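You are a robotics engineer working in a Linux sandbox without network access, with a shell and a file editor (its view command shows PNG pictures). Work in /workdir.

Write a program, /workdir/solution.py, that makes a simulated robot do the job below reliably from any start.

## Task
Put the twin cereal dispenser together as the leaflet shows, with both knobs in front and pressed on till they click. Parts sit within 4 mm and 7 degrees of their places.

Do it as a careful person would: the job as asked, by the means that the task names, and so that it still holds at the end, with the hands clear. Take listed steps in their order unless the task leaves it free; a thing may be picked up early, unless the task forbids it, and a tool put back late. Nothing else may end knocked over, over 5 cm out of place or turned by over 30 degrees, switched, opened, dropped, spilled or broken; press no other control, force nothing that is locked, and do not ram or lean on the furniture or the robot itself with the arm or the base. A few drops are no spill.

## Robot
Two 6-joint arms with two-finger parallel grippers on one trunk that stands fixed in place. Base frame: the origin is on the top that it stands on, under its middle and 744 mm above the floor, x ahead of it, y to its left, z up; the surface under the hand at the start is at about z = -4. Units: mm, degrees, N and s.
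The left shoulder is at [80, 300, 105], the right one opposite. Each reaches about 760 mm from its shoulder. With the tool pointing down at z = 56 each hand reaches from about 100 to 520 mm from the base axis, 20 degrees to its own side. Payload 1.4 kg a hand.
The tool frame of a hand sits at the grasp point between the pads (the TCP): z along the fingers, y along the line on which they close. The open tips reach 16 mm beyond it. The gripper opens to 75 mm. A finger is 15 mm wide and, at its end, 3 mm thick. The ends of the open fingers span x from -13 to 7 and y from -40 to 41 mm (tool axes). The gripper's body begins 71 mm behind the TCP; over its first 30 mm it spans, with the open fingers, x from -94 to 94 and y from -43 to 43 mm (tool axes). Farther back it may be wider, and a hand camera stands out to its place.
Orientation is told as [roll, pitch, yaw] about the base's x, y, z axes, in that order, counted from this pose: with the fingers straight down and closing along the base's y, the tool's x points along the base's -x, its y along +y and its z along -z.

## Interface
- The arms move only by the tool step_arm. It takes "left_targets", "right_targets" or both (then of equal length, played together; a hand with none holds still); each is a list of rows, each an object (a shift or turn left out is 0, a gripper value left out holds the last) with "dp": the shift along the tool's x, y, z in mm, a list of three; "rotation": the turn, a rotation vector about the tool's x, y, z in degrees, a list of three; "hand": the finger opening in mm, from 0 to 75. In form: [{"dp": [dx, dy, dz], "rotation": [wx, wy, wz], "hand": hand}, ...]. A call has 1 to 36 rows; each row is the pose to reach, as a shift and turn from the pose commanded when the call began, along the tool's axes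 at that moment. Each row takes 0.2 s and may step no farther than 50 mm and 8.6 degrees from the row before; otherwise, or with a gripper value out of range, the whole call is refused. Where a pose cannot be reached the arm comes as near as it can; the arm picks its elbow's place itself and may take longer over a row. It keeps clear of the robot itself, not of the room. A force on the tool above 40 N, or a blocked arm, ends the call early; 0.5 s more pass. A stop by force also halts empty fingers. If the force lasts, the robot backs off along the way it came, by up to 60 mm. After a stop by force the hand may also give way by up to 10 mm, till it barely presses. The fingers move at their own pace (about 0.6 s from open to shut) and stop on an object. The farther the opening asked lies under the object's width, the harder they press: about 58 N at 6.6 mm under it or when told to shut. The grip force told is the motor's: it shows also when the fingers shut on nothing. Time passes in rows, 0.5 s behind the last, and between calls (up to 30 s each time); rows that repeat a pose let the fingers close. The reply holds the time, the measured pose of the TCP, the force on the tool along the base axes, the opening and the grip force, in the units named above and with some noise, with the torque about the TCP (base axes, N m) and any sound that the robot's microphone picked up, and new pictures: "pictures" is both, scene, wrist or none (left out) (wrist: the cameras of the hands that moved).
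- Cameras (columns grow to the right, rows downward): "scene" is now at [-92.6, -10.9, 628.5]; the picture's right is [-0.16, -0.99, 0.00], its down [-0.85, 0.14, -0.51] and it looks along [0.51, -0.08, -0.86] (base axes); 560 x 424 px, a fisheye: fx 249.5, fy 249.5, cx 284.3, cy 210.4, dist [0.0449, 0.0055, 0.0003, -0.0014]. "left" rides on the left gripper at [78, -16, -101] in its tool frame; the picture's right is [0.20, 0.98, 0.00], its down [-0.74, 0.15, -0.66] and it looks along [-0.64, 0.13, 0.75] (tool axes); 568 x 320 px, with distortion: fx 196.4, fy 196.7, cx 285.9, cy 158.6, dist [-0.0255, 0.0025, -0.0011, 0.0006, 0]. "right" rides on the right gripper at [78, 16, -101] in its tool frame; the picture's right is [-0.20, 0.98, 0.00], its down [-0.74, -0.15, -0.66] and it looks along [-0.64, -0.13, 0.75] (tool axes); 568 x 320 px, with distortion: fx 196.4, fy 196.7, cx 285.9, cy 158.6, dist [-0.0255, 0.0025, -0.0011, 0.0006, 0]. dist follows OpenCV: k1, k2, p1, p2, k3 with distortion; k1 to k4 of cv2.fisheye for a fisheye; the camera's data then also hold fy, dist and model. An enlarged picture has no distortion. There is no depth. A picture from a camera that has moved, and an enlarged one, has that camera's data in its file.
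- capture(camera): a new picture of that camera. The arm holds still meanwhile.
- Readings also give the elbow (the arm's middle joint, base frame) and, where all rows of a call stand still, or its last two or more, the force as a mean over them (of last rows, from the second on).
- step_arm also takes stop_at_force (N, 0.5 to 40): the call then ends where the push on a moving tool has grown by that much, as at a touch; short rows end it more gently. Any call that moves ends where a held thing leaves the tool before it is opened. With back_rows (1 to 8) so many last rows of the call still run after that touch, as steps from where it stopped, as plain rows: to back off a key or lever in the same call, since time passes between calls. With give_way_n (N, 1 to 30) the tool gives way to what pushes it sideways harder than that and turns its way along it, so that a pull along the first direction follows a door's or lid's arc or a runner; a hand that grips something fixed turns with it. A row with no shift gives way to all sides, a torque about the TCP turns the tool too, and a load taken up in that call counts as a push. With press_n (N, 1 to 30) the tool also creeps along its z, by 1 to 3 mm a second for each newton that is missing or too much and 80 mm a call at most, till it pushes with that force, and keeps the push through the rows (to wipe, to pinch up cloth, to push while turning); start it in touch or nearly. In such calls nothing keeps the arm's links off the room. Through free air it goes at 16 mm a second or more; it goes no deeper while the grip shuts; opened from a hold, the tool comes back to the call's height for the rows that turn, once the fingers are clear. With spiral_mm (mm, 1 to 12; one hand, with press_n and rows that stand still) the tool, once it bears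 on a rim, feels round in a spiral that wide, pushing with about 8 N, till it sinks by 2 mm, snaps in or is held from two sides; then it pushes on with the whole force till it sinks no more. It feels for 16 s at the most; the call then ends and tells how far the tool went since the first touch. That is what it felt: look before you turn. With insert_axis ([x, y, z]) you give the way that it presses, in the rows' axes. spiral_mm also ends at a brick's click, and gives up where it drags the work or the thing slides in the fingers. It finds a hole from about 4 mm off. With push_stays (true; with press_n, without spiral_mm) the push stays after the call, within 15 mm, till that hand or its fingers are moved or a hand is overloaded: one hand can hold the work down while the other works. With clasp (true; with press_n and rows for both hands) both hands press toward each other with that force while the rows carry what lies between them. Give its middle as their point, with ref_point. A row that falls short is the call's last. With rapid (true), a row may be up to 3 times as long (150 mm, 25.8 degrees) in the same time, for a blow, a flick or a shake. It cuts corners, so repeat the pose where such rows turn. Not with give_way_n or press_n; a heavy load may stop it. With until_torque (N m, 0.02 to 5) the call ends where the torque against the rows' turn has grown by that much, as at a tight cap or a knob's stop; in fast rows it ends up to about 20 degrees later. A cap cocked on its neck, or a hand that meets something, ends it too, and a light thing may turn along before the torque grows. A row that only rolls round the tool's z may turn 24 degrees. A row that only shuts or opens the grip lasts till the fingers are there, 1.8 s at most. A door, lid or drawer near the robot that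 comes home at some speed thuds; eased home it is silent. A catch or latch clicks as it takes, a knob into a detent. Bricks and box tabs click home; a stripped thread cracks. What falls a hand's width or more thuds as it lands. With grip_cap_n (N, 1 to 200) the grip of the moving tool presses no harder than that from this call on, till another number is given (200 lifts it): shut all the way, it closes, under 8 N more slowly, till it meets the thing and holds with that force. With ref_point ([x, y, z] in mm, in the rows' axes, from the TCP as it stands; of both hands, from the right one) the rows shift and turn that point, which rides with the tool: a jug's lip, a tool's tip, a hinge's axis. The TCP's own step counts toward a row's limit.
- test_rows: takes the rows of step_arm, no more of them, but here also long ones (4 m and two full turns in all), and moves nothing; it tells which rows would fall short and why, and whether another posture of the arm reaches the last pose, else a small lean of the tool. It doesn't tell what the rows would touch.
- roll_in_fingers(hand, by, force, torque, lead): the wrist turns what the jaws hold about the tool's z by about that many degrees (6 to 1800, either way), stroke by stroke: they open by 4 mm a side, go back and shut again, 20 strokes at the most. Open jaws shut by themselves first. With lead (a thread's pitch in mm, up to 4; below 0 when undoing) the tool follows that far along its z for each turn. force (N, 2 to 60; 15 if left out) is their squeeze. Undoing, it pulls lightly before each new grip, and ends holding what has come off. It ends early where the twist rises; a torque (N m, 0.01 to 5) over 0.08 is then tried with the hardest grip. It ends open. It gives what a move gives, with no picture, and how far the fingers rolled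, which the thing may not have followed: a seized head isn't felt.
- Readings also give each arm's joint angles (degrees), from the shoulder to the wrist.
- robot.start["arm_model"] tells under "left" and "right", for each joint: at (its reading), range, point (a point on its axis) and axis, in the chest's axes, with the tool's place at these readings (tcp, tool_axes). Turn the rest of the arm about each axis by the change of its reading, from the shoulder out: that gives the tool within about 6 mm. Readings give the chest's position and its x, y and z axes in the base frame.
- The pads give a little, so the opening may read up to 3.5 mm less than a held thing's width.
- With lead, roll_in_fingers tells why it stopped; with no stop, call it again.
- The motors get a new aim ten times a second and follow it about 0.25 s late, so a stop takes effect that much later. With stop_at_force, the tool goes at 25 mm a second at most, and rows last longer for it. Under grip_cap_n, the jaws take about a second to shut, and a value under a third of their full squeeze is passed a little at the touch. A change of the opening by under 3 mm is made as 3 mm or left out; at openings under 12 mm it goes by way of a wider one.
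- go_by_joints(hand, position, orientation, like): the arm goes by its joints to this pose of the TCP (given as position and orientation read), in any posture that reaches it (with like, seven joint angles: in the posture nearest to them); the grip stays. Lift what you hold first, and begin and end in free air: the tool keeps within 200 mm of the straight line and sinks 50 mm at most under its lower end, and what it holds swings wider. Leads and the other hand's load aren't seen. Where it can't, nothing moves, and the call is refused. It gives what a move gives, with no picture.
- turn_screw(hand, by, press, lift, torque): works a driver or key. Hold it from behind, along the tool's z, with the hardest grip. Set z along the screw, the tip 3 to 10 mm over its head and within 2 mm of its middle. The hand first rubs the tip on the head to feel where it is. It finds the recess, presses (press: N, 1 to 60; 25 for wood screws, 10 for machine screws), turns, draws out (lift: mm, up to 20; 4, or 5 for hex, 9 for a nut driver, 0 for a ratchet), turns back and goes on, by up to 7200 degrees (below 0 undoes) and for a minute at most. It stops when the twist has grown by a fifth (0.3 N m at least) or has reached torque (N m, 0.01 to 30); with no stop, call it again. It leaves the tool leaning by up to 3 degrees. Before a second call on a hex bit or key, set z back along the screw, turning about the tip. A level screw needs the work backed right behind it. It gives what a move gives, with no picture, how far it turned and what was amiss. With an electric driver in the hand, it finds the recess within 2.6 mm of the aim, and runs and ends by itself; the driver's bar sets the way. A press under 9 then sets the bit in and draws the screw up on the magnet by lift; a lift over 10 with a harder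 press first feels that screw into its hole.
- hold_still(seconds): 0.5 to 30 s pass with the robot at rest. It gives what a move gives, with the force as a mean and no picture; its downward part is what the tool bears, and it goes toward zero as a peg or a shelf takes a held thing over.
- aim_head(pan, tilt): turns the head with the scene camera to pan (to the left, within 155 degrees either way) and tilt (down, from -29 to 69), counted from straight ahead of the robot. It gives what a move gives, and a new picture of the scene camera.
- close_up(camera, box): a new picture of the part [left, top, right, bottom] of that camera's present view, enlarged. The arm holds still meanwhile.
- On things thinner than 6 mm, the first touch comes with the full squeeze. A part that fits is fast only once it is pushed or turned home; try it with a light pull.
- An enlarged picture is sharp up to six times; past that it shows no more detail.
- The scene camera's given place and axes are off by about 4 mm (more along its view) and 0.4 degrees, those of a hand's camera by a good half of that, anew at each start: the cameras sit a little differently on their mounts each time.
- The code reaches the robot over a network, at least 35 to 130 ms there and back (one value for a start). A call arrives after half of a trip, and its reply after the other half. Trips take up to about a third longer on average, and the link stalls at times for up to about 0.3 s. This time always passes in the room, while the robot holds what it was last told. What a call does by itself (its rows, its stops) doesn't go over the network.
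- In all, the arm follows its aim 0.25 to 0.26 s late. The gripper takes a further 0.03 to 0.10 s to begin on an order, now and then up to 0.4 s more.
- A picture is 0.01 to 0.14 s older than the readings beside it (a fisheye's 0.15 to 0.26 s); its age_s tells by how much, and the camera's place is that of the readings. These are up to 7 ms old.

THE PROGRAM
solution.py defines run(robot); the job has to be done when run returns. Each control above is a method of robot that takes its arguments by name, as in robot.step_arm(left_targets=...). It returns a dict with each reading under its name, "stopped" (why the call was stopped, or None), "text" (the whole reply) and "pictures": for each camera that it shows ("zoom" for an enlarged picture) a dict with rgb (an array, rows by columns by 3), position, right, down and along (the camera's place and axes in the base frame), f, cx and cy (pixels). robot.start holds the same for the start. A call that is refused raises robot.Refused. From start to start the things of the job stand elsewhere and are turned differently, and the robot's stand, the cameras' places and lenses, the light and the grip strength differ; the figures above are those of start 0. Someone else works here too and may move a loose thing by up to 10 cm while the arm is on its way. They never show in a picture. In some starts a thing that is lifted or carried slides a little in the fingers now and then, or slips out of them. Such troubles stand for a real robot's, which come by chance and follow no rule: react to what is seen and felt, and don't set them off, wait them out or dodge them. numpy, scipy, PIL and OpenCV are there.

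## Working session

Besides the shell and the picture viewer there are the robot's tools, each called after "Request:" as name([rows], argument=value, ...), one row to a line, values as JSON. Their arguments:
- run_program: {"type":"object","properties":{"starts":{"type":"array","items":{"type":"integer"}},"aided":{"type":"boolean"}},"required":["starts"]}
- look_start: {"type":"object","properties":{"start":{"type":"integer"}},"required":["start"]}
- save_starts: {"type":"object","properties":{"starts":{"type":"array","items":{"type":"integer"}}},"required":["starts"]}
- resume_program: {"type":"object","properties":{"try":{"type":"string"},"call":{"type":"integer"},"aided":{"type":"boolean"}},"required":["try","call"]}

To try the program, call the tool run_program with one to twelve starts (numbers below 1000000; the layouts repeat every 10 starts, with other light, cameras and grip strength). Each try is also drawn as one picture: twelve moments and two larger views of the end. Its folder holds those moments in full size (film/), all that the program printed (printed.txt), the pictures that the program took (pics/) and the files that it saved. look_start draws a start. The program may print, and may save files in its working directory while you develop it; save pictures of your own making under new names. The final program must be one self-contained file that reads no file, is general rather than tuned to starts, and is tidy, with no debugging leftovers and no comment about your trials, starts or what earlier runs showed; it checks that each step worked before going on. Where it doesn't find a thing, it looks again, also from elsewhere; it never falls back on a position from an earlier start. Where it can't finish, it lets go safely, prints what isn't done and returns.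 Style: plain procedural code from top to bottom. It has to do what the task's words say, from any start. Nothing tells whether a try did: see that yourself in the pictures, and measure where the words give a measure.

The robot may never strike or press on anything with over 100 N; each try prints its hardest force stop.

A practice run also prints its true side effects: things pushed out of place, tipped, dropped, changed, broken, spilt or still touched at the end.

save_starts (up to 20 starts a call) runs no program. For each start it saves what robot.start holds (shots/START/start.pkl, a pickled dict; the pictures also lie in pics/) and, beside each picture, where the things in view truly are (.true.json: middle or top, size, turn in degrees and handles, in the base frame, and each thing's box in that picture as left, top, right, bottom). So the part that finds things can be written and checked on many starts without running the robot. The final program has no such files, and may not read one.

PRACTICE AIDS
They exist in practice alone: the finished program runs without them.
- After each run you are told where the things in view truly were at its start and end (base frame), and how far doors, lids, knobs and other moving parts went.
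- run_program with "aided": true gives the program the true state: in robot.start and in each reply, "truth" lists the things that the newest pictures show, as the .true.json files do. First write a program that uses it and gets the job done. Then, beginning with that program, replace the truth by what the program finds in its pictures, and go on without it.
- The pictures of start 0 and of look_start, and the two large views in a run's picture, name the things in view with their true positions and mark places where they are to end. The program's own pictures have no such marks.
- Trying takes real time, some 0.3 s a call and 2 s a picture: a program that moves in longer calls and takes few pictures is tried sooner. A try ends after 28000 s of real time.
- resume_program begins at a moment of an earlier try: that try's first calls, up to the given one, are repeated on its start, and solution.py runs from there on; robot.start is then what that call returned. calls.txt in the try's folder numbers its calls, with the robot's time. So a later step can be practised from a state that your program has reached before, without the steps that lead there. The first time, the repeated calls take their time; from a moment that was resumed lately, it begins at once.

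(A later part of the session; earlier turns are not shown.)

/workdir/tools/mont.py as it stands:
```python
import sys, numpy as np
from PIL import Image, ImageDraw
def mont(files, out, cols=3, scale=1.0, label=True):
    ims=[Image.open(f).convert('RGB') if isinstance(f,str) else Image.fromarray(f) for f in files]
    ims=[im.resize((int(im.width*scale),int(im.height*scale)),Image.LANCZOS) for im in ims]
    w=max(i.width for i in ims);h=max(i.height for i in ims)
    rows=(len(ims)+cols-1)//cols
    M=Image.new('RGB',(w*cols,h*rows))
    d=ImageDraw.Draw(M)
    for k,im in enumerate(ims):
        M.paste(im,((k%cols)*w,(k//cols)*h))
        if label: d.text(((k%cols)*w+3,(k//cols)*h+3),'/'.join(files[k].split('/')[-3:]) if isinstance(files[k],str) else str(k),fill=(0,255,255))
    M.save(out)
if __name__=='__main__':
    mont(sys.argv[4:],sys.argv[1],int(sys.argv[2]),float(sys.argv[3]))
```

```bash
cd /workdir && cat src/h_plan.py src/i_move.py; cat tools/dv.py tools/n.sh tools/ed.py
```

```text
# ---------------------------------------------------------------- planning

FAR = 40.0
STAND_OFF = 45.0
LIFT = 30.0
JOINT_MARGIN = 6.0
SEATS = {'chute': ('stand', [(x, y, 95) for x, y in HOLES]), 'wheel': ('chute', [(0, 0, 45.25)]),
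         'knob': ('wheel', [(-47, 0, 0)]), 'hopper': ('chute', [(0, 0, 54)]), 'lid': ('hopper', [(0, 0, 143)])}
SEAT_DEPTH = {'chute': 18.5, 'wheel': 37.0, 'knob': 16.5, 'hopper': 8.0, 'lid': 7.0}
# Ways to hold a part: its width, the point that the fingers aim at, how far their tips pass
# that point along x and z, the tool's headings, and its least and greatest lean.
GRIPS = {'chute': [(58, (0, 0, 42), (8, 0, 6), (0, 90), (-180, 179))]
         + [(3.3, (-14, y, 56), (0, 0, 8), (0, 90), (-10, 11)) for y in (-27.4, 27.4)],
         'wheel': [(25, (0, 0, 18.5), (11, 0, 11), (0, 180), (-15, 58))],
         'knob': [(38.4, (0, 0, 0), (3, 0, 7), (0, 180), (-180, 179))],
         'hopper': [(3.5, (0, y, 144), (14, 0, 14), (0,), (-15, 64)) for y in (-53.5, 53.5)]
         + [(64.8, (0, 0, 4), (-12, 0, 4), (0,), (-215, -89))],
         'lid': [(25.6, (0, 0, 27), (7, 0, 7), (0, -30, 30), (-15, 58))]}
USUAL_LEAN = {'chute': 25, 'wheel': 25, 'knob': 45, 'hopper': 45, 'lid': 45}


def transformed(poses, points):
    return points @ poses[..., :3, :3].swapaxes(-1, -2) + poses[..., None, :3, 3]


def distance_to(shape, poses, points):
    """Least distance, up to FAR, of each set of points from a shape at one pose or at one pose each."""
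    local = transformed(np.linalg.inv(poses), points)
    near = ((local > shape['corners'].min(0) - FAR) & (local < shape['corners'].max(0) + FAR)).all(-1)
    distance = np.full(near.shape, FAR)
    distance[near] = -depth_in(shape['solids'], local[near])
    return distance.min(-1)


def clearance(job, arm, postures, gap, spared=None):
    """For each posture, how near the arm, its hand and its load come to anything else."""
    links = link_poses(arm['side'], np.atleast_2d(postures))
    parts = [arm['hand']['shape']['surface']]
    parts += [finger['shape']['surface'] + [0, sign * gap / 2, 0] for finger, sign in zip(arm['fingers'], (1, -1))]
    if arm['load'] is not None and arm['load'] is not spared:
        parts.append(apply(arm['load']['T'], arm['load']['shape']['surface']))
    hand = transformed(links[:, 6], np.vstack(parts))
    points = np.concatenate([hand] + [transformed(links[:, k], arm['links'][k]['shape']['surface']) for k in (2, 3)], 1)
    distances = [points[..., 2].min(1)] + [distance_to(arm['links'][k]['shape'], links[:, k], hand) - 8 for k in (0, 1)]
    low, high = points.min(1) - FAR, points.max(1) + FAR
    for frame in job['things'] + job['fixtures'] + limbs(job['arms'][OTHER[arm['side']]]):
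        corners = extent(frame, 0)
        near = ((corners.max(0) > low) & (corners.min(0) < high)).all(1)
        if near.any() and frame is not spared and frame is not arm['load']:
            distances[0][near] = np.minimum(distances[0][near], distance_to(frame['shape'], where(frame), points[near]))
    return np.min(distances, axis=0)


def steps(start, goal, size):
    return np.linspace(start, goal, 2 + int(norm(goal - start) / size))[1:]


def find_route(job, arm, goal):
    """Postures that lead to the goal and keep well clear of things, but for the very ends."""
    ends = np.array([arm['posture'], goal])
    at_ends = clearance(job, arm, ends, arm['gap'])

    def is_free(a, b):
        postures = steps(a, b, 4)
        needed = np.minimum(25, (at_ends - 3 + 0.8 * norm(postures[:, None] - ends, axis=2)).min(1))
        return joint_room(postures).min() > min(0, joint_room(ends).min()) and all(
            (clearance(job, arm, postures[k::3], arm['gap']) > needed[k::3]).all() for k in range(min(3, len(postures))))

    if is_free(*ends):
        return [goal]
    trees = [[[end]] for end in ends]
    for attempt in range(500):
        grown, other = trees[attempt % 2], trees[1 - attempt % 2]
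        branch = grown[job['dice'].integers(len(grown))]
        via = branch[-1] + job['dice'].uniform(0, 0.6) * (ends.mean(0) - branch[-1])
        via = via + job['dice'].uniform(0.2, 1) * job['dice'].normal([0, -15, -8, 0, 0, 0], [15, 15, 15, 20, 15, 15])
        if joint_room(via) > JOINT_MARGIN and abs(via[4]) < 70 and is_free(branch[-1], via):
            grown.append(branch + [via])
            for partner in sorted(other, key=lambda path: len(path) + norm(path[-1] - via) / 50)[:3]:
                if is_free(via, partner[-1]):
                    route = grown[-1] + partner[::-1]
                    return (route[::-1] if attempt % 2 else route)[1:]
    raise Setback(f"there is no free way for the {arm['side']} arm")


def is_assembled(job, thing):
    return any(frame is job['stand'] for frame in lineage(thing))


def free_seats(job, kind):
    """Seats that wait for a part of this kind, as frames on the part that takes it."""
    holder_kind, spots = SEATS[kind]
    seats = [make_frame(pose(spot, [-rotvec(holder['T'])[0] if kind == 'knob' else 0, 0, 0]), holder) for holder in job['things'] for spot in spots
             if holder['kind'] == holder_kind and is_assembled(job, holder)]
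    fitted = [where(thing)[:3, 3] for thing in job['things'] if thing['kind'] == kind and is_assembled(job, thing)]
    return [seat for seat in seats if all(norm(where(seat)[:3, 3] - spot) > 40 for spot in fitted)]


def off_seat(kind, seat, distance):
    """The part's pose so far before its seat: in front of it for a knob on its shaft, else above."""
    return where(seat) @ pose([-distance, 0, 0] if kind == 'knob' and seat['parent'] else [0, 0, distance])


def grasps(kind):
    """Tool poses on a part in its own axes, each with its width and with how unusual it is."""
    for width, aim, beyond, headings, leans in GRIPS[kind]:
        for heading, lean in itertools.product(headings, np.arange(*leans, 2.5)):
            way = rot([0, -lean, 0]) @ [0, 0, -1]
            tool = tool_pose(aim + beyond * way / abs(way).max(), 0, lean) @ pose([0, 0, -15])
            oddness = abs(lean - USUAL_LEAN[kind]) + max(0, heading - 30) + abs(width - GRIPS[kind][0][0])
            yield pose(turn=[0, 0, heading]) @ tool, width, oddness


GRASPS = {kind: [np.array(column) for column in zip(*grasps(kind))] for kind in GRIPS}


def backed_off(tools, distance, upwards=1.5):
    """Tool poses drawn back, upwards and along the fingers."""
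    way = np.array([0, 0, upwards]) - tools[..., :3, 2]
    result = tools.copy()
    result[..., :3, 3] += distance * way / norm(way, axis=-1, keepdims=True)
    return result


def ways_to_hold(job, arm, kind, seat):
    """For each grasp of a part at a seat or on a spot: the postures there and next to it, and a merit."""
    tools, _, oddness = GRASPS[kind]
    at = where(seat) @ tools
    before = off_seat(kind, seat, SEAT_DEPTH[kind] + 15 if seat['parent'] else LIFT) @ tools
    postures = joints_for(arm['side'], np.stack([at, backed_off(at, STAND_OFF, 0.2 if seat['parent'] else 1.5), before], axis=1))
    room = np.minimum(joint_room(postures - arm['errors'][3:9]) + [2, 6, 6], 78 - abs(postures[..., 4])).min(1)
    lowest = transformed(at, np.vstack([limb['shape']['corners'] for limb in limbs(arm)[4:]]))[..., 2].min(1)
    merit = np.minimum(room, 14) - 0.01 * abs(postures[:, 0, 4:]).sum(1) - (0.15 if seat['parent'] else 0.01) * oddness
    for posture in job['tried']:
        merit -= 4 * (norm(postures[:, 0] - posture, axis=1) < 12)
    usable = (room > JOINT_MARGIN - 1) & (lowest > 3.5) & (oddness < (45 if seat['parent'] else np.inf))
    return {'arm': arm, 'seat': seat, 'postures': postures, 'merit': np.where(usable, merit, -np.inf), 'free': {}}


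def free_room(job, thing, end, k):
    """How much room the open hand has with grasp k at one end of a part's way."""
    if k not in end['free']:
        gap = min(75, GRASPS[thing['kind']][1][k] + 16)
        end['free'][k] = clearance(job, end['arm'], end['postures'][k], gap, thing).min() + (6 if end['seat']['parent'] else 0)
    return end['free'][k]


def plan_transfer(job, thing, origin, seats):
    """The arm, grasp and seat that leave most room at both ends of a part's way, or None."""
    kind, options, best = thing['kind'], [], None
    tools, widths, _ = GRASPS[kind]
    for arm in job['arms'].values():
        starts = [ways_to_hold(job, arm, kind, make_frame(origin @ turn)) for turn in SYMMETRIES[kind]]
        for start, end in itertools.product(starts, [ways_to_hold(job, arm, kind, seat) for seat in seats]):
            merits = start['merit'] + end['merit'] - 14
            options += [(merits[k], k, start, end) for k in np.flatnonzero(np.isfinite(merits))]
    for merit, k, start, end in sorted(options, key=lambda option: -option[0]):
        if best and merit <= best['merit'] + 0.5:
            break
        free = min(free_room(job, thing, start, k), free_room(job, thing, end, k))
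        merit -= max(0, (7 if kind in ('wheel', 'knob') else 14) - free)
        if free > 3.5 and (best is None or merit > best['merit']) and is_allowed(job, end['arm'], start['postures'][k, 0]):
            best = {'merit': merit, 'thing': thing, 'arm': end['arm'], 'grasp': tools[k], 'width': widths[k],
                    'origin': start['seat']['T'], 'postures': start['postures'][k], 'seat': end['seat']}
    return best


def free_spots(job, thing):
    """Random poses in which a part can rest on the table, well away from everything else."""
    rests = RESTS[thing['kind']]
    others = [frame for frame in job['things'] + job['fixtures'] if frame is not thing]
    for x, y, heading in job['dice'].uniform((140, -380, -180), (500, 500, 180), (900, 3)):
        T = pose([x, y, 0], [0, 0, heading]) @ rests[job['dice'].integers(len(rests) + 1) % len(rests)]
        surface = apply(T, thing['shape']['surface'])
        if all(distance_to(other['shape'], where(other), surface) > 38 for other in others):
            yield make_frame(T)


def plan_next_move(job, thing, seat):
    """Takes a part straight to its seat if that goes well, else to a spot from which fewer moves lead there."""
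    goals, plans = [seat], []
    for moves in range(1, 5):
        plan = plan_transfer(job, thing, thing['T'], goals)
        if plan:
            plans.append(dict(plan, merit=plan['merit'] - 5 * moves))
            if plan['merit'] > 0 or len(plans) > 1:
                break
        onward = (plan_transfer(job, thing, spot['T'], goals) for spot in free_spots(job, thing))
        best = sorted(itertools.islice(filter(None, onward), 50), key=lambda plan: -plan['merit'])
        goals = [make_frame(plan['origin']) for plan in best if plan['merit'] > best[0]['merit'] - 4]
    if not plans:
        raise Setback(f"a {thing['kind']} lies so that no hand can take it")
    return max(plans, key=lambda plan: plan['merit'])

# ---------------------------------------------------------------- moving

FRICTION = np.array([0.28, 0.7, 0.75, 0.58, 0.38, 0.3])
STIFFNESS = np.array([80.0, 80, 80, 10, 10, 10])


def motor_angles(arm, postures):
    """What the motors read when the arm truly has these postures."""
    angles = postures
    for _ in range(5):
        angles = angles + postures - joints_for(arm['side'], true_pose(arm['side'], arm['errors'], angles))
    return angles


def rows_for(arm, commands):
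    changes = [offset(forward(arm['side'], arm['command']), T) for T in forward(arm['side'], commands)]
    return [{'dp': change[:3].tolist(), 'rotation': change[3:].tolist()} for change in changes]


def is_allowed(job, arm, posture):
    """Whether the robot, which keeps clear of its own body, would take this posture and those close by."""
    if forward(arm['side'], posture)[0, 3] > 280:
        return True
    goal = motor_angles(arm, posture) + arm['sag']
    commands = np.vstack([np.linspace(arm['command'], goal, 9)[1:], goal + job['dice'].uniform(-1.3, 1.3, (10, 6))])
    return "robot's body" not in call(job, 'test_rows', **{arm['side'] + '_targets': rows_for(arm, commands)})['text']


def play(job, arm, commands, gap=None):
    """Sends the motors through these angles."""
    side, commands = arm['side'], np.clip(commands, *LIMITS.T)
    commands = np.vstack([steps(a, b, 3.2) for a, b in zip([arm['command'], *commands], commands)])
    for chunk in np.array_split(commands, 1 + len(commands) // 32):
        rows = rows_for(arm, chunk)
        if gap is not None:
            rows[0]['hand'] = float(min(gap, 75))
        reply = call(job, 'step_arm', **{side + '_targets': rows})
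        if reply['stopped'] or 'out of reach' in reply['text']:
            arm.update(command=arm['angles'], adrift=True)
            raise Setback(f"the {side} arm stopped: {reply['stopped'] or 'out of reach'}")
        arm['command'] = chunk[-1]


def follow(job, arm, postures, gap=None):
    """Moves through postures, leading each joint by its friction and its sag."""
    angles = motor_angles(arm, np.array(postures))
    commands, way = [], np.zeros(6)
    for before, after in zip([arm['angles'], *angles], angles):
        way = np.where(abs(after - before) > 1e-6, np.sign(after - before), way)
        commands.append(after + arm['sag'] + way * FRICTION)
    play(job, arm, commands, gap)


def anchor(job, arm):
    """Makes the commanded pose known again, which it is not at the start and after a stop."""
    T = forward(arm['side'], arm['command'])
    orientation = Rotation.from_matrix(T[:3, :3] @ DOWN).as_euler('xyz', degrees=True)
    call(job, 'go_by_joints', hand=arm['side'], position=T[:3, 3].tolist(), orientation=orientation.tolist())
    arm['adrift'] = False


def travel(job, arm, goal, gap=None):
    route = find_route(job, arm, goal)
    follow(job, arm, np.vstack([steps(a, b, 3) for a, b in zip([arm['posture'], *route], route)]), gap)
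    if arm['adrift']:
        anchor(job, arm)
    arm['sag'] += 0.7 * np.clip(goal - arm['posture'], -3, 3)


def park(job, arm):
    """Takes an arm up and out of the head's view of the table."""
    goal = joints_for(arm['side'], tool_pose([280, BASE[arm['side']][1], 440], 0, 82))
    if norm(goal - arm['posture']) > 8:
        travel(job, arm, goal)


def straight(arm, start, goal, size):
    """Postures along a straight way of the tool, both ends included."""
    change = offset(start, goal)
    count = 1 + int(max(norm(change[:3]) / size, norm(change[3:]) / 2))
    postures = joints_for(arm['side'], np.array([moved(start, change * k / count) for k in range(count + 1)]))
    if joint_room(postures - arm['errors'][3:9]).min() < -3:
        raise Setback(f"the {arm['side']} arm does not reach far enough")
    return postures


def glide(job, arm, start, goal, tolerance):
    """Runs up to the goal, each joint always the same way, till the readings say that it is there."""
    postures = straight(arm, start, goal, 3.5)
    way = postures[-1] - postures[0]
    run_up = np.copysign(np.maximum(abs(way), 0.5), way + 0.05)
    postures -= np.linspace(1, 0, len(postures))[:, None] * (run_up - way)
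    point = np.zeros(3) if arm['load'] is None else arm['load']['T'][:3, 3]
    for attempt in range(8):
        follow(job, arm, [postures[0], *postures])
        arm['sag'] += (0.5 if attempt else 0.9) * np.clip(postures[-1] - arm['posture'], -1.5, 1.5)
        if norm(apply(goal, point) - apply(arm['hand']['T'], point)) < tolerance * (1 + attempt / 8):
            return


def go_on(job, arm, shift, size=2.0):
    """Shifts the tool from where it is, keeping the lead that the motors have now."""
    angles = motor_angles(arm, straight(arm, arm['hand']['T'], pose(shift) @ arm['hand']['T'], size))
    play(job, arm, angles[1:] + arm['command'] - angles[0])


def lead_for_force(arm, point, force):
    """How far the motors have to be led so that this point of the tool pushes with this force."""
    links = link_poses(arm['side'], arm['posture'])
    return np.degrees(np.cross(joint_axes(links), point - links[:6, :3, 3]) @ force / 1000 / STIFFNESS)


def move_to(job, arm, goal, size=5.0):
    follow(job, arm, straight(arm, arm['hand']['T'], goal, size)[1:])


def set_gap(job, arm, gap):
    play(job, arm, [arm['command']] * 2, gap)


def watch(job, arm, target, distances, rises):
    """Takes a hand's camera where it sees the target, so far off and so steeply, and otherwise than the head does."""
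    side, best = arm['side'], (-np.inf, None)
    mount, head = (job['cameras'][name]['camera']['T'][:3, 3] for name in (side, 'scene'))
    others, cloud = job['things'] + limbs(job['arms'][OTHER[side]]), box(*[(-25, 0, 25)] * 3)
    for _ in range(120):
        aside, distance, rise = job['dice'].uniform(*np.transpose([(-45, 45), distances, rises]))
        heading = bearing(target - BASE[side]) + aside
        sight = (rot([0, 0, heading]) @ rot([0, rise, 0]))[:, 0]
        eye = target - distance * sight
        posture = joints_for(side, tool_pose(eye, heading + 0.4 * mount[1], 64 - rise) @ pose(-mount))
        if joint_room(posture) > 10 and abs(posture[4]) < 60 and clearance(job, arm, posture, 75)[0] > 30:
            own = [make_frame(T, None, limb['shape']) for limb, T in zip(limbs(arm), link_poses(side, posture)[[0, 1, 2, 3, 6, 6]])]
            covered = np.any([hidden(frame, target - 70 * sight + cloud, eye, 0) for frame in others], axis=0).mean()
            in_the_way = np.any([hidden(frame, target + 2 * cloud, head, 10) for frame in own], axis=0).mean()
            crosswise = norm(np.cross(sight, target - head)) / norm(target - head)
            merit = 0.6 * crosswise - covered - in_the_way - distance / 1000 - abs(posture[4]) / 600
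            best = max(best, (merit, posture), key=lambda option: option[0])
    if best[1] is None:
        return False
    travel(job, arm, best[1], 75)
    return True
import pickle,sys,glob,json,time
sys.path.insert(0,'/workdir/tools')
from mont import mont
from PIL import Image
for f in sorted(glob.glob('/workdir/src/*.py')): exec(compile(open(f).read(),f,'exec'))
np.set_printoptions(precision=2,suppress=True,linewidth=200,floatmode='fixed',sign=' ')
def rundir(n): return glob.glob("/workdir/runs/"+("%03d_start%d"%n if isinstance(n,tuple) else f"{int(n):03d}_*"))[0]
def load(n): return pickle.load(open(rundir(n)+'/log.pkl','rb'))
def picfile(f):
    c=json.load(open(f[:-4]+'.json'));c['rgb']=np.array(Image.open(f).convert('RGB'));return c
def draw(view,frames,blockers=(),s=1.0,gamma=.8,crop=None):
    im=cv2.resize(np.asarray(view['rgb']),None,fx=s,fy=s,interpolation=cv2.INTER_CUBIC)
    im=(255*(im/255)**gamma).astype(np.uint8)
    allp=[]
    for fr in frames:
        P,px,n,o=visible_edges(view,fr,blockers)
        for p,oo in zip(px,o):
            q=(p+.5)*s-.5;allp.append(q)
            cv2.circle(im,(int(round(q[0]*16)),int(round(q[1]*16))),14,(0,255,255) if oo else (255,0,255),-1,cv2.LINE_AA,4)
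    if crop and allp:
        c=((np.min(allp,0)+np.max(allp,0))/2).astype(int);x0=max(0,c[0]-crop[0]//2);y0=max(0,c[1]-crop[1]//2)
        im=im[y0:y0+crop[1],x0:x0+crop[0]]
    return im
def read(r,h): return pose(r[h+'_position'],Rotation.from_euler('xyz',r[h+'_orientation'],degrees=True).as_matrix()@DOWN)
def plot(series,W=500,H=330,lines=True):
    im=np.full((H,W,3),255,np.uint8);A=np.vstack([np.c_[x,y] for x,y in series]);lo,hi=A.min(0),A.max(0)+1e-6
    cols=[(255,0,0),(0,150,0),(0,0,255),(200,120,0),(150,0,150),(0,150,150)]
    for k,(x,y) in enumerate(series):
        P=((np.c_[x,y]-lo)/(hi-lo)*[W-20,40-H]+[10,H-20]).astype(np.int32)
        if lines: cv2.polylines(im,[P],False,cols[k%6],1,cv2.LINE_AA)
        for p in P: cv2.circle(im,tuple(int(v) for v in p),2,cols[k%6],-1)
    cv2.putText(im,f'x {lo[0]:.1f}..{hi[0]:.1f} y {lo[1]:.1f}..{hi[1]:.1f}',(20,H-4),0,.45,(0,0,0))
    return im
import types,re
_w=open('/workdir/dev/wrap.py').read();exec(_w[_w.index('def snap'):_w.index('def checkpoint')])
def mkjob(L): return make_job(types.SimpleNamespace(start=L['start']))
def unpack(job,f,when='after'):
    restore(job,f[when])
    return [make_view(dict(v,rgb=cv2.imdecode(v['jpg'],1)),job['cameras'][v['cam']]['camera']) for v in f['views']]
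def showfits(run,ns,out='v/a.png',cols=2,s=1.4,when='after',gamma=.6,raw=False):
    L=load(run);job=mkjob(L);ims=[]
    for n in ns:
        f=[f for f in L['fits'] if f['n']==n][-1]
        for v in unpack(job,f,when): ims.append(draw(v,[] if raw else job['things'],everything(job),s=s*(.8 if v['size'][1]>400 else 1),gamma=gamma))
    mont(ims,out,cols)
#!/bin/bash
cut -c1-170 /workdir/runs/$1*/notes.txt | sed 's/  */ /g;s/\[ /[/g' | grep -v "${2:-zzzz}"
import re
def sub(f,a,b):
    p='/workdir/src/'+f;s=open(p).read();assert a in s,(f,a);open(p,'w').write(s.replace(a,b))
def redef(f,name,new):
    p='/workdir/src/'+f;s=open(p).read();a=s.index('def '+name+'(');m=re.search(r'\n\n\n(?=\S)',s[a:])
    open(p,'w').write(s[:a]+(new.strip('\n')+(s[a+m.start():] if m else '\n') if new else s[a+m.end():] if m else ''))
```

Request:
run_program(starts=[1,2,3], aided=true)

```text
start 1: the program ran to its end; ended at 1576 s after 1263 calls; force stops 0; side effects: none; picture: runs/015_start1/film.png
truly, at the start (base frame, mm): dispenser stand middle [370.0, 101.0, 51.0], turned -86.0 degrees; dispenser chute middle [172.0, 202.0, 25.0], turned -105.0 degrees; paddle wheel middle [248.0, 323.0, 15.0], turned -106.0 degrees; cereal hopper middle [398.0, 322.0, 69.0], turned -88.0 degrees; hopper lid middle [380.0, 520.0, 11.0], turned -95.0 degrees; dispenser chute middle [226.0, -50.0, 25.0], turned -79.0 degrees; paddle wheel middle [269.0, -184.0, 15.0], turned -116.0 degrees; cereal hopper middle [451.0, -122.0, 69.0], turned -84.0 degrees; hopper lid middle [517.0, -274.0, 11.0], turned -57.0 degrees; dispenser knob middle [128.0, 442.0, 11.0], turned -88.0 degrees; dispenser knob middle [393.0, -330.0, 11.0], turned -89.0 degrees; cereal dispenser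 leaflet middle [634.0, 403.0, 127.0], turned -87.0 degrees; oatmeal box middle [733.0, -233.0, 79.0], turned -88.0 degrees; oatmeal box middle [739.0, -383.0, 79.0], turned -88.0 degrees
truly, at the end (base frame, mm): dispenser stand middle [371.0, 101.0, 51.0], turned -86.0 degrees; dispenser chute middle [359.0, 165.0, 120.0], turned -86.0 degrees; paddle wheel middle [353.0, 164.0, 134.0], turned -86.0 degrees; cereal hopper middle [398.0, 322.0, 69.0], turned -88.0 degrees; hopper lid middle [380.0, 520.0, 11.0], turned -95.0 degrees; dispenser chute middle [367.0, 37.0, 120.0], turned -86.0 degrees; paddle wheel middle [443.0, -331.0, 15.0], turned -89.0 degrees; cereal hopper middle [451.0, -122.0, 69.0], turned -84.0 degrees; hopper lid middle [517.0, -274.0, 11.0], turned -57.0 degrees; dispenser knob middle [313.0, 161.0, 134.0], turned -86.0 degrees; dispenser knob middle [402.0, -332.0, 15.0], turned -89.0 degrees
Trying again: the left arm does not reach far enough.
Trying again: the left arm stopped: out of reach.
Trying again: the knob does not go in.
Trying again: the knob does not go in.
Trying again: a knob lies so that no hand can take it.
Not done: the knobs, hoppers, lids, as row 18 goes too far.

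start 2: the program ran to its end; ended at 889 s after 1910 calls; force stops 0; side effects: none; picture: runs/015_start2/film.png
truly, at the start (base frame, mm): dispenser stand middle [383.0, 61.0, 53.0], turned -96.0 degrees; dispenser chute middle [233.0, 219.0, 28.0], turned -79.0 degrees; paddle wheel middle [359.0, 329.0, 18.0], turned -69.0 degrees; cereal hopper middle [528.0, 256.0, 72.0], turned -116.0 degrees; hopper lid middle [548.0, 442.0, 13.0], turned -130.0 degrees; dispenser chute middle [189.0, -77.0, 28.0], turned -110.0 degrees; paddle wheel middle [154.0, -149.0, 18.0], turned -103.0 degrees; cereal hopper middle [363.0, -174.0, 72.0], turned -116.0 degrees; hopper lid middle [314.0, -322.0, 13.0], turned -101.0 degrees; dispenser knob middle [350.0, 422.0, 13.0], turned -102.0 degrees; dispenser knob middle [114.0, -204.0, 13.0], turned -94.0 degrees; oatmeal box middle [637.0, -375.0, 82.0], turned -105.0 degrees; oatmeal box middle [598.0, -520.0, 82.0], turned -105.0 degrees; cereal dispenser leaflet middle [741.0, 307.0, 129.0], turned -102.0 degrees
truly, at the end (base frame, mm): dispenser stand middle [383.0, 61.0, 53.0], turned -96.0 degrees; dispenser chute middle [383.0, 126.0, 123.0], turned -96.0 degrees; paddle wheel middle [375.0, 126.0, 137.0], turned -97.0 degrees; cereal hopper middle [528.0, 256.0, 72.0], turned -116.0 degrees; hopper lid middle [548.0, 442.0, 13.0], turned -130.0 degrees; dispenser chute middle [369.0, -1.0, 123.0], turned -96.0 degrees; paddle wheel middle [362.0, -1.0, 137.0], turned -96.0 degrees; cereal hopper middle [363.0, -174.0, 72.0], turned -116.0 degrees; hopper lid middle [314.0, -322.0, 13.0], turned -101.0 degrees; dispenser knob middle [350.0, 422.0, 13.0], turned -102.0 degrees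; dispenser knob middle [114.0, -204.0, 13.0], turned -94.0 degrees
Trying again: a knob lies so that no hand can take it.
Trying again: a knob lies so that no hand can take it.
Trying again: a knob lies so that no hand can take it.
Trying again: a knob lies so that no hand can take it.
Not done: the knobs, hoppers, lids, as row 18 goes too far.

start 3: the program ran to its end; ended at 2637 s after 1738 calls; force stops 0; side effects: none; picture: runs/015_start3/film.png
truly, at the start (base frame, mm): dispenser stand middle [412.0, 86.0, 51.0], turned -93.0 degrees; dispenser chute middle [219.0, 258.0, 25.0], turned -70.0 degrees; paddle wheel middle [206.0, 374.0, 15.0], turned -62.0 degrees; cereal hopper middle [428.0, 330.0, 69.0], turned -82.0 degrees; hopper lid middle [411.0, 514.0, 11.0], turned -100.0 degrees; dispenser chute middle [185.0, -42.0, 25.0], turned -92.0 degrees; paddle wheel middle [247.0, -131.0, 15.0], turned -61.0 degrees; cereal hopper middle [390.0, -141.0, 69.0], turned -97.0 degrees; hopper lid middle [440.0, -295.0, 11.0], turned -115.0 degrees; dispenser knob middle [315.0, 370.0, 11.0], turned -84.0 degrees; dispenser knob middle [319.0, -311.0, 11.0], turned -67.0 degrees; oatmeal box middle [704.0, -270.0, 79.0], turned -91.0 degrees; oatmeal box middle [702.0, -420.0, 79.0], turned -91.0 degrees; cereal dispenser leaflet middle [657.0, 467.0, 127.0], turned -94.0 degrees
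truly, at the end (base frame, mm): dispenser stand middle [413.0, 87.0, 51.0], turned -93.0 degrees; dispenser chute middle [409.0, 151.0, 120.0], turned -93.0 degrees; paddle wheel middle [403.0, 151.0, 134.0], turned -93.0 degrees; cereal hopper middle [410.0, 151.0, 218.0], turned -93.0 degrees; hopper lid middle [411.0, 152.0, 303.0], turned 177.0 degrees; dispenser chute middle [402.0, 23.0, 120.0], turned -95.0 degrees; paddle wheel middle [395.0, 23.0, 134.0], turned -95.0 degrees; cereal hopper middle [402.0, 23.0, 218.0], turned -95.0 degrees; hopper lid middle [402.0, 24.0, 303.0], turned -96.0 degrees; dispenser knob middle [363.0, 153.0, 134.0], turned 87.0 degrees; dispenser knob middle [356.0, 27.0, 134.0], turned -95.0 degrees
Trying again: the left arm stopped: stopped in row 7 (left hand): the held thing left the tool; the commanded pose is now the measured one.
Trying again: a chute is not where it was.
Trying again: the knob does not go in.
Trying again: the knob does not go in.
Trying again: the left arm stopped: stopped in row 19 (left hand): the held thing left the tool; the commanded pose is now the measured one.
Trying again: the knob does not go in.
Trying again: the knob does not go in.
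Trying again: the left arm stopped: stopped in row 16 (left hand): the held thing left the tool; the commanded pose is now the measured one.
```

View /workdir/runs/015_start3/film.png

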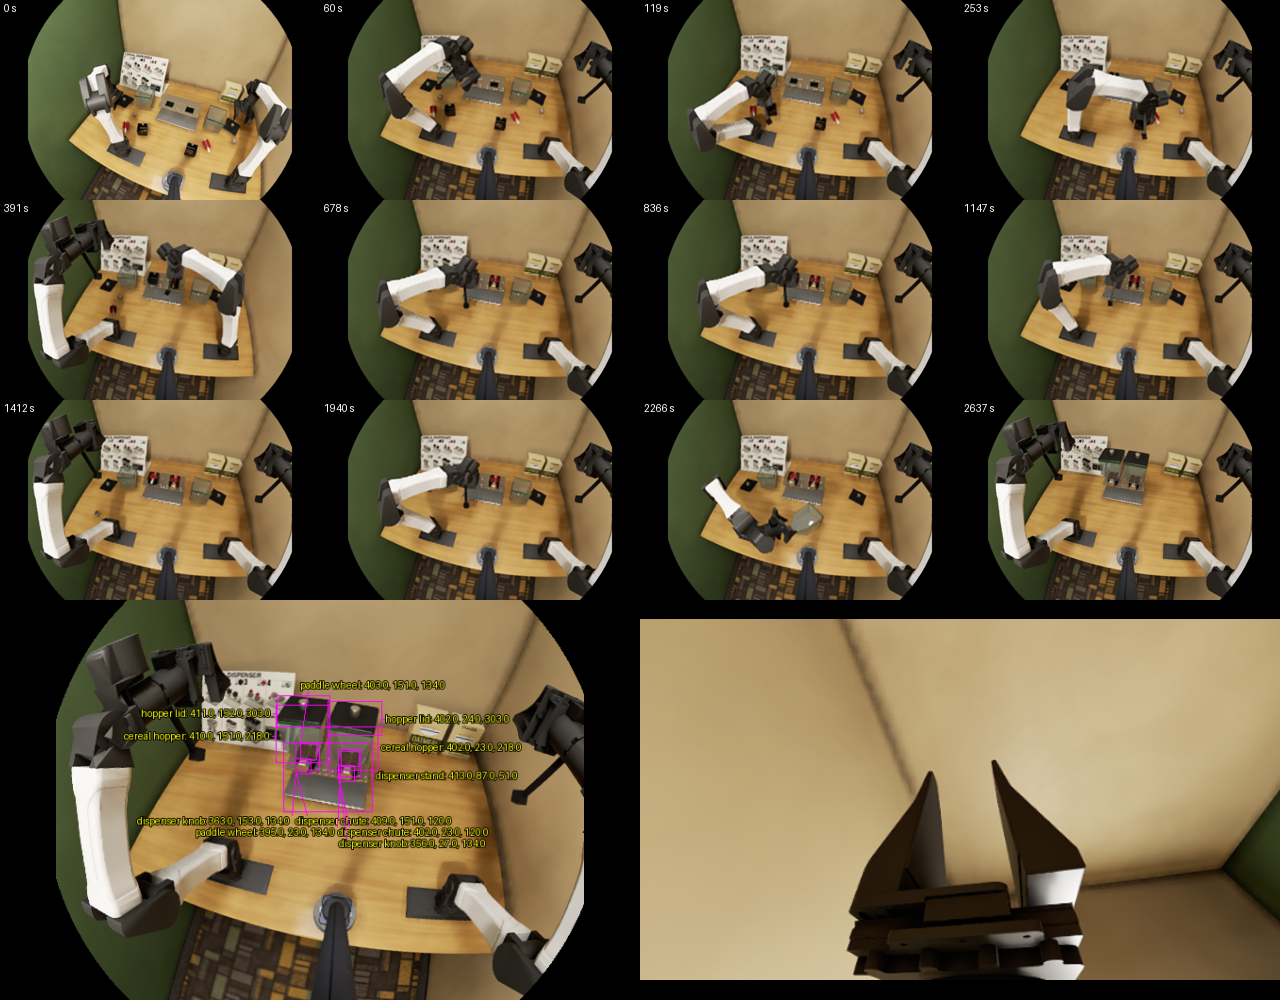

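```bash
cd /workdir && tools/n.sh 015_start3 'glide\|best_fit\|camfit\|measure\|CHECK\|gap\|press' | cut -c1-130
```

```text
4 6s table -0.40 -74 -512 714
56 100s plan chute left 8.14 25.00 [218. 258.] [407. 151. 95.]
83 126s plan chute left 7.05 17.50 [223. 250.] [407. 151. 95.]
86 145s SETBACK a chute is not where it was
106 156s plan chute left 7.87 25.00 [241. 185.] [407. 151. 95.]
123 201s line_up chute [0.67 0.42 6.78 0.16 -0.68 -0.02]
130 213s line_up chute [0.14 0.61 -0.44 0.14 0.19 0.28]
131 216s down chute [-0.45 0.41 0.43 -0.01 -0.31 0.1 ] [0.4 0. 2.9]
132 216s short 0.49
136 221s seated chute [-1.16 0.49 0.54 -0.28 0.36 -0.13]
209 227s plan chute left 2.83 10.00 [185. -43.] [205. 42. 0.]
241 283s plan chute left 8.45 25.00 [205. 44.] [402. 23. 95.]
256 312s line_up chute [-0.65 0.13 4.41 0.28 0.34 0.16]
259 317s line_up chute [0.33 -0.04 0.17 0.22 0.1 0.21]
260 320s down chute [-0.28 0.2 0.29 -0.22 -0.21 0.1 ] [0.9 -1.2 2.3]
261 320s short 0.43
265 325s seated chute [0.17 0.3 0.24 -0.34 0.11 0.04]
278 333s plan wheel right 5.61 37.50 [254. -128.] [402. 23. 140.]
296 376s line_up wheel [0.46 -1.86 5.58 -0.23 0.49 -0.29]
300 383s line_up wheel [0.69 0.1 -0.07 0.55 -0.27 -0.17]
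301 389s down wheel [-0.78 0.65 0.58 0.96 -0.64 -0.16] [1.2 0.6 3. ]
302 389s short 1.48
306 394s seated wheel [-0.2 -0.32 0.95 10.39 1.64 -0.38]
318 404s plan wheel left 5.06 30.00 [212. 379.] [406. 152. 140.]
343 467s line_up wheel [-1.74 0.68 5.69 0.33 0.3 0.27]
349 477s line_up wheel [-0.14 0.04 0.15 0.04 -0.23 0.16]
350 483s down wheel [0.07 0.1 1.2 -0.35 -0.95 0. ] [0.1 -0.1 3.2]
351 483s short 1.89
355 488s seated wheel [0.39 -0.42 0.68 11.36 0.35 0.16]
363 493s plan knob right 7.27 45.00 [319. -312.] [354. 25. 141.]
380 530s line_up knob [-8.6 0.64 0.15 -0.99 0.04 -0.06]
386 541s line_up knob [0.01 -0.06 -1.35 -1.46 0.35 0.28]
390 547s line_up knob [-0.4 -0.23 1.48 0.63 -0.09 0.12]
394 554s line_up knob [0.39 0.02 -1.1 -1.46 0.35 -0.18]
399 562s line_up knob [0.04 0.21 1.21 0.51 0.02 -0.14]
400 566s down knob [-3.57 0.39 0.08 0.1 0.89 1.03] [-6.8 -2. 1.7]
401 566s short 4.31
408 574s REPLY step_arm None {'heard': 'snap'}
413 582s seated knob [-3.73 -0.29 2.27 3.02 0.59 0.99]
421 591s plan knob left 8.06 45.00 [314. 370.] [360. 154. 141.]
438 624s line_up knob [-8.93 -0.48 -0.05 0.03 0.59 -0.39]
444 634s line_up knob [-0.24 -0.33 0.31 0.27 -0.03 0.48]
445 638s down knob [-3.1 -0.36 -0.75 0.53 1.42 -0.18] [-5.8 1.1 2.3]
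446 638s short 5.04
449 642s line_up knob [-6.67 0.17 -0.19 1.18 0.32 0.27]
453 648s line_up knob [-0.48 0.02 0.58 -0.15 -0.26 0.04]
454 652s down knob [-4.45 -1.59 -0.34 -0.17 1.29 -0.68] [-6.6 0.5 2.1]
455 652s short 6.12
458 657s line_up knob [-7.2 -0.44 0.81 -0.76 0.54 0.36]
462 663s line_up knob [0.74 0.41 0.61 -0.06 -0.53 -0.03]
469 675s line_up knob [1.16 -0.12 -0.14 1.3 -0.19 -0.34]
474 684s line_up knob [-0.03 -0.03 0.03 -0.12 0.14 -0.24]
475 687s down knob [-4.19 0.11 -0.64 0.35 1.23 -0.75] [-7.8 1.7 4.9]
476 687s short 5.99
479 692s line_up knob [-7.38 -2.09 -0.78 2.14 -0.37 0.94]
485 702s line_up knob [0.64 0.08 0.7 0.33 0.06 0.15]
494 718s line_up knob [-1.45 -1.1 -0.39 0.18 0.04 -0.19]
500 728s line_up knob [-1.29 -0.28 -0.09 0.44 0.11 0.32]
501 732s down knob [-6.65 -0.44 -0.64 0.18 1.86 -1. ] [-7.5 0.3 4.2]
502 732s short 9.40
505 736s line_up knob [-6.41 -0.27 -1.34 1.15 0.13 0.56]
514 752s line_up knob [-0.9 1.53 0.3 -4.09 0.55 -0.8 ]
523 769s line_up knob [2.06 -0.22 -0.51 -0.45 0.04 0.53]
529 779s line_up knob [0.74 0.05 -0.14 -0.08 -0.19 0.46]
530 783s down knob [-5.46 -0.37 -0.54 0.12 2.07 -0.71] [-9.3 0.9 3.3]
531 783s short 7.82
534 787s line_up knob [-4.55 -0.4 1.21 0.95 0. 0.77]
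541 800s line_up knob [0.96 0.44 -1.14 -2.66 -0.05 0.37]
545 806s line_up knob [-0.46 -0.77 1.07 0.56 -0.3 0.16]
549 812s line_up knob [0.13 0.37 -0.25 0.16 0.34 0.44]
550 816s down knob [-14.41 -2.05 -0.25 0.08 3.31 -1.7 ] [-11.2 2.5 7.6]
551 816s short 17.26
554 820s line_up knob [-7.26 -0.85 -0.62 -0.31 -0.42 0.13]
563 836s line_up knob [-2.11 1.02 2.5 -0.64 -0.28 -0.05]
572 853s line_up knob [-1.99 -0.57 0.95 0.4 0.49 -0.16]
581 869s line_up knob [-0.17 1.02 -2.23 0.8 -0.69 -0.04]
590 885s line_up knob [-2.8 -0.04 0.92 0.53 0.47 -0.02]
591 889s down knob [-8.81 -2.08 -1.63 0.97 2.57 -0.55] [-10.9 2.1 5.2]
592 889s short 8.77
598 900s line_up knob [-5.51 -0.53 0.16 -0.95 -0.78 0.42]
607 916s line_up knob [-2.6 2.86 -1.67 0.49 0.68 -0.73]
616 932s line_up knob [-0.06 -0.03 1.46 -3.18 -0.5 -0.16]
625 949s line_up knob [1.39 -0.85 1.2 -4.74 -0.72 1.35]
634 965s line_up knob [1.51 -1.39 0.09 1.42 -0.7 0.65]
635 969s down knob [-11.7 2.01 -3.71 2.3 2.93 -1.87] [-13.4 0.4 4.9]
636 969s short 13.68
637 971s SETBACK the knob does not go in
659 1006s plan knob left 7.28 37.50 [322. 369.] [368. 151. 142.]
677 1060s line_up knob [-4.72 -0.11 0.65 -3.71 -0.39 -0.99]
682 1068s line_up knob [-0.89 -0.36 -0.1 2.5 -0. 0.23]
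687 1076s line_up knob [-0.58 -0.41 0. -0.85 -0.14 0.23]
688 1080s down knob [-8.86 -1.19 1.02 -0.75 2.05 -1.59] [-6.9 0. 2.1]
689 1080s short 9.53
692 1084s line_up knob [-5.07 -0.15 -0.26 3.37 0.33 0.36]
696 1091s line_up knob [0.2 0.2 0.42 0.44 -0.5 -0.19]
697 1095s down knob [-8.95 0.58 0.67 0.37 1.7 -1.6 ] [-7.7 -0.8 3. ]
698 1095s short 9.31
701 1099s line_up knob [-5.79 1.15 -0.38 -4.83 0.03 -0.57]
707 1110s line_up knob [0.87 1.91 0.03 1.08 0.27 -1.1 ]
713 1120s line_up knob [1.49 1.38 2.11 0.79 0.86 -0.58]
722 1136s line_up knob [-1.81 -0.49 -0.94 0.26 -0.22 -0.02]
731 1153s line_up knob [-1. 0.77 0.23 2.01 0.56 0.13]
732 1157s down knob [-18.96 0.88 1.42 2.46 4.16 -3.1 ] [-11.2 -0.8 7.1]
733 1157s short 19.40
738 1165s line_up knob [-4.53 -1.39 -2.08 -2.04 -0.84 0.79]
744 1175s line_up knob [0.63 0.23 0.56 -0.1 0.12 -0.44]
745 1179s down knob [-16.3 2.81 2.1 -0.03 3.93 -3.99] [-9.4 -1.3 6.4]
746 1179s short 16.71
750 1185s line_up knob [-7.54 -0.54 -2.05 -2.59 -1.3 -0.41]
756 1196s line_up knob [1.12 0.04 0.55 0.93 0.5 1.05]
759 1200s line_up knob [0.03 0.24 0.71 2.28 0.24 0.59]
768 1216s line_up knob [-0.3 -0.53 0.17 -0.62 -0.09 -0.36]
769 1220s down knob [-16.7 3.08 1.92 -0.12 3.26 -3.67] [-8.7 -1.1 5.1]
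770 1220s short 17.43
773 1224s line_up knob [-6.25 -2.65 -2.47 -2.39 -1.09 0.21]
776 1229s line_up knob [-0.82 0.94 1.2 1.12 -0.13 -0.74]
785 1245s line_up knob [-0.77 0.65 -1.11 -3.77 0.37 -0.1 ]
794 1261s line_up knob [-1.44 -1.43 0.52 -1.71 0.82 0.82]
803 1278s line_up knob [-1.63 0.16 -0.5 -0.06 -0.04 0.1 ]
804 1282s down knob [-18.23 2.06 -1.72 0.52 3.61 -3.43] [-14.5 0.5 5.1]
805 1282s short 21.72
813 1295s line_up knob [-1.41 -0.48 1.21 2.1 -0.35 0.39]
822 1311s line_up knob [-0.92 1.68 -1.37 2.19 0.59 0.7 ]
828 1322s line_up knob [-0.1 0.03 -0.5 17.04 -0.39 -0.4 ]
837 1339s line_up knob [3.21 0.63 2.33 0.61 0.08 1.88]
845 1353s line_up knob [0.22 -0.37 -0.45 9.06 0.11 0.01]
846 1357s down knob [-19.01 -3.17 -0.65 8.92 4.76 -1.54] [-12.8 1.8 6. ]
847 1357s short 19.96
853 1368s line_up knob [-4.49 1.14 0.17 -1.44 -0.36 -0.48]
857 1374s line_up knob [-0.55 -0.03 -0.32 -0.03 0.13 -0.44]
858 1378s down knob [-19.61 3.9 -0.97 -0.03 4.63 -1.82] [-8.9 1.2 4.1]
859 1378s short 19.87
860 1380s SETBACK the knob does not go in
1021 1394s plan knob left -4.62 90.00 [160. 481.] [222. 298. 12.]
1053 1480s plan knob left 5.54 50.00 [222. 299.] [364. 153. 138.]
1069 1532s line_up knob [-8.42 -2.12 -0.41 0.34 0.36 -0.11]
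1074 1540s line_up knob [-0.21 -0.4 0.69 -0.39 0.24 0.12]
1082 1555s line_up knob [-0.15 -0.18 -0.07 0.76 -0.08 -0.05]
1083 1558s down knob [-9.05 -0.92 -0.17 0.97 2.18 -1.58] [-2.7 1.2 3.1]
1084 1558s short 6.29
1087 1563s line_up knob [-8.85 -0.13 -0.98 -0.54 0.46 0.25]
1089 1565s line_up knob [0.22 -0.19 -0.18 -0.16 -0.1 -0.04]
1090 1568s down knob [-5.41 -1.41 -0.2 -0.18 1.62 -1.2 ] [-8.9 2.1 3.7]
1091 1568s short 5.90
1094 1573s line_up knob [-7.51 -1.35 0.56 -1.2 0.34 0.97]
1100 1583s line_up knob [0.09 -0.14 0.16 0.47 0.32 0.25]
1101 1587s down knob [-5.16 -1.59 -0.15 0.68 1.59 -0.79] [-10.6 2.3 3.5]
1102 1587s short 6.01
1107 1595s line_up knob [-6.36 -1.9 -0.33 -0.84 -0.18 1. ]
1110 1599s line_up knob [0.42 -0.18 0.14 -0.2 -0.21 -0.03]
1111 1603s down knob [-5.41 -0.94 0.07 -0.46 1.44 -1.37] [-9.4 0.4 4.9]
1112 1603s short 6.30
1115 1607s line_up knob [-4.86 -1. -0.23 -0.14 -0.1 0.51]
1118 1611s line_up knob [-0.47 -0.11 -0.41 -0.07 0.06 0.44]
1119 1615s down knob [-5.74 -1.36 -0.71 -0.03 1.5 -1.05] [-7.8 0.4 2.3]
1120 1615s short 6.18
1123 1619s line_up knob [-6.56 -0.46 0.29 -1.3 -0.25 0.79]
1130 1631s line_up knob [1.28 0.85 -1.81 1.82 0.69 -0.07]
1132 1634s line_up knob [-0.35 -0.15 1.5 -0.69 -0.1 -0.01]
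1138 1644s line_up knob [-0.43 0.78 0.04 -0.53 0.2 -0.03]
1144 1655s line_up knob [0.09 0.24 0.51 0.33 0.04 0.15]
1145 1658s down knob [-5.12 -0.7 -0.98 0.31 1.51 -1.08] [-10.5 1.5 5.4]
1146 1658s short 6.27
1149 1663s line_up knob [-5.78 -1. -0.09 -0.01 0.08 0.4 ]
1158 1679s line_up knob [0.52 1.66 -0.65 0.12 0.04 -0.75]
1162 1685s line_up knob [0.35 0.43 -0.44 0.89 -0.03 -0.24]
1163 1689s down knob [-15.13 -0.81 -1.88 1.72 3.32 -1.69] [-12.7 2.1 7.6]
1164 1689s short 14.63
1167 1694s line_up knob [-7.62 -0.11 -0.21 -0.85 -0.32 -0. ]
1170 1698s line_up knob [-1.04 -0.11 -0.42 -0.11 -0.17 0.34]
1171 1701s down knob [-16.79 3.21 -1.84 0.97 3.82 -2.03] [-16.2 1.8 7.1]
1172 1701s short 17.73
1173 1703s SETBACK the knob does not go in
1192 1738s plan knob left 5.43 50.00 [225. 292.] [364. 152. 140.]
1211 1779s line_up knob [-8.44 -0.88 -0.58 0.85 -0.23 0.2 ]
1216 1787s line_up knob [-1.08 0.31 0.37 -2.06 -0.56 -0.04]
1220 1793s line_up knob [-0.38 -0.58 -0.17 -0.3 -0.99 0.31]
1221 1796s down knob [-5.78 -1.22 0.89 -0.2 0.56 -0.91] [-8.7 0.3 4.1]
1222 1796s short 6.21
1225 1801s line_up knob [-7.21 -2.12 -0.03 1.59 0.51 1.29]
1227 1803s line_up knob [-0.56 -0.15 0.38 -0.94 0.04 0.25]
1228 1806s down knob [-6.38 -2.52 1.8 -1.34 1.48 -1.18] [-8.5 1.3 4.4]
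1229 1806s short 7.21
1232 1811s line_up knob [-5.27 -0.57 1.01 2.16 0.63 0.76]
1237 1819s line_up knob [-0.63 0.42 1.14 -1.11 -0.09 -0.06]
1239 1822s line_up knob [-0.53 -0.01 0.38 0.63 0.39 0.36]
1240 1825s down knob [-16.82 -1.93 2.34 1.05 3.65 -2.01] [-12.8 2. 8.2]
1241 1825s short 20.32
1244 1829s line_up knob [-3.11 -1.45 1.61 3.15 -0.36 0.44]
1249 1838s line_up knob [-1.21 0.3 0.93 0.35 -0.29 -0.31]
1258 1854s line_up knob [-0.92 1.43 -1.79 -1.63 0.54 -0.18]
1267 1870s line_up knob [-1.53 0.24 0.87 1. 0.01 -0.06]
1276 1887s line_up knob [-1.13 2.28 -1.26 -2.31 -0.08 0.22]
1277 1890s down knob [-15.47 3.6 0.58 -2.38 3.47 -1.84] [-17.3 2.3 9.3]
1278 1890s short 18.63
1284 1901s line_up knob [0.02 -1.59 -0.02 4.41 -0.11 0.83]
1286 1903s line_up knob [0.07 0.41 0.16 -0.01 -0.24 -0.02]
1287 1907s down knob [-4.57 -0.32 3.25 0.04 1.34 -0.98] [-7.7 1.7 2.8]
1288 1907s short 7.10
1291 1911s line_up knob [-6.81 -0.44 2.45 2.67 0.07 0.74]
1298 1923s line_up knob [-0.5 1.64 0.06 -5.45 0.21 -0.7 ]
1306 1938s line_up knob [0.34 0.42 -0.58 2.29 0.37 0.01]
1315 1954s line_up knob [0.58 -0.02 -0.37 0.81 0.18 0. ]
1316 1958s down knob [-19.03 0.57 -3.56 1.74 4.68 -2.3 ] [-15.8 2.3 7.7]
1317 1958s short 20.83
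1320 1962s line_up knob [-5.27 -0.63 0.25 0.78 0.06 0.59]
1322 1964s line_up knob [-0.8 0.15 0.1 0.86 -0.15 0.27]
1323 1968s down knob [-18. -1.14 1.55 1.67 3.12 -1.7 ] [-12. 1.5 7.5]
1324 1968s short 20.67
1327 1972s line_up knob [-3.78 -0.28 1.78 -1.24 -0.03 0.16]
1336 1988s line_up knob [-0.79 1.04 -0.64 -0.42 0.47 0.15]
1342 1998s line_up knob [0.46 -0.23 -0.24 -0.61 0.92 -0.07]
1343 2002s down knob [-15.75 3.33 -0.01 -0.19 4.67 -2.05] [-18. 1.8 9.9]
1344 2002s short 20.83
1345 2004s SETBACK the knob does not go in
1363 2032s plan knob left 4.96 55.00 [228. 292.] [364. 151. 141.]
1380 2067s line_up knob [-7.56 -2.69 0.14 -1.28 -0.16 0.6 ]
1387 2079s line_up knob [-1.21 0.04 -0.32 -1.59 -0. 0.38]
1396 2096s line_up knob [-1.38 -0.92 -0.77 -2.08 0.24 0.47]
1403 2108s line_up knob [-0.67 -0.19 0.4 -0.63 0.32 0.68]
1404 2112s down knob [-2.94 -0.46 1.09 -0.28 1.34 -0.01] [-8. 1.1 3. ]
1405 2112s short 4.59
1411 2119s REPLY step_arm None {'heard': 'snap'}
1416 2125s seated knob [-7.11 -1.38 0.64 0.8 0.04 -0.07]
1423 2134s plan hopper left 7.31 47.50 [390. -142.] [403. 23. 149.]
1495 2186s plan hopper left -3.42 155.00 [513. -180.] [121. 98. 55.]
1533 2279s plan hopper right 4.72 60.00 [122. 92.] [403. 23. 149.]
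1555 2327s line_up hopper [1.53 -3.48 5.69 -0.43 0.33 -0.21]
1561 2335s line_up hopper [-1.97 -0.24 -0.06 -0.14 0.02 0.08]
1569 2347s line_up hopper [1.09 0.56 0.12 0.02 0.11 0.04]
1575 2355s line_up hopper [0.97 0.02 -0.35 0.19 0.13 -0.29]
1584 2369s line_up hopper [0.45 -0. 0.25 -0.09 0.12 -0.13]
1585 2373s down hopper [-0.78 0.64 0.69 0.64 -0.66 -0.17] [0.5 0.5 1.1]
1588 2373s short 0.42
1594 2378s seated hopper [-0.65 0.76 -0.13 -0.03 -0.27 -0.4 ]
1601 2394s plan hopper left 8.69 45.00 [428. 331.] [413. 151. 150.]
1625 2440s line_up hopper [-1.44 -1.2 5.55 0.07 0.37 -0.11]
1631 2448s line_up hopper [0.89 0.11 -0.14 -0.18 -0.08 -0.16]
1638 2458s line_up hopper [-0.19 -0.28 0.34 -0.23 0.24 0.13]
1639 2461s down hopper [0.15 0.1 0.23 -0.4 -0.48 0.12] [-0.3 -0.7 0.3]
1642 2461s short 0.02
1648 2467s seated hopper [0.17 0.1 -0.2 0.32 -0.66 -0.15]
1654 2483s plan lid left 8.08 47.50 [411. 515.] [411. 152. 293.]
1674 2525s line_up lid [0.22 0.69 8.25 0.08 0.16 0.12]
1681 2534s line_up lid [0.24 -0.45 0.2 -0.19 0.04 -0.01]
1682 2538s down lid [1.15 0.33 2.27 -0.56 -1.25 -0.04] [0.8 -0.6 2.7]
1685 2538s short 1.97
1691 2543s seated lid [0.77 0.64 0.34 0.13 0.05 -0.14]
1695 2556s plan lid right 1.61 55.00 [440. -297.] [403. 23. 292.]
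1716 2599s line_up lid [0.25 -1.06 7.18 0.03 -0.22 0.05]
1726 2616s line_up lid [0.07 -0.16 -0.51 0.17 -0.03 -0.21]
1727 2620s down lid [0.19 -0.08 2.11 1.2 -0.81 -0.18] [0.7 0.4 0.9]
1730 2620s short 2.65
1736 2625s seated lid [0.36 0.63 0.45 -0.03 0.02 -0.21]
1738 2637s real 3777 cpu 280
```

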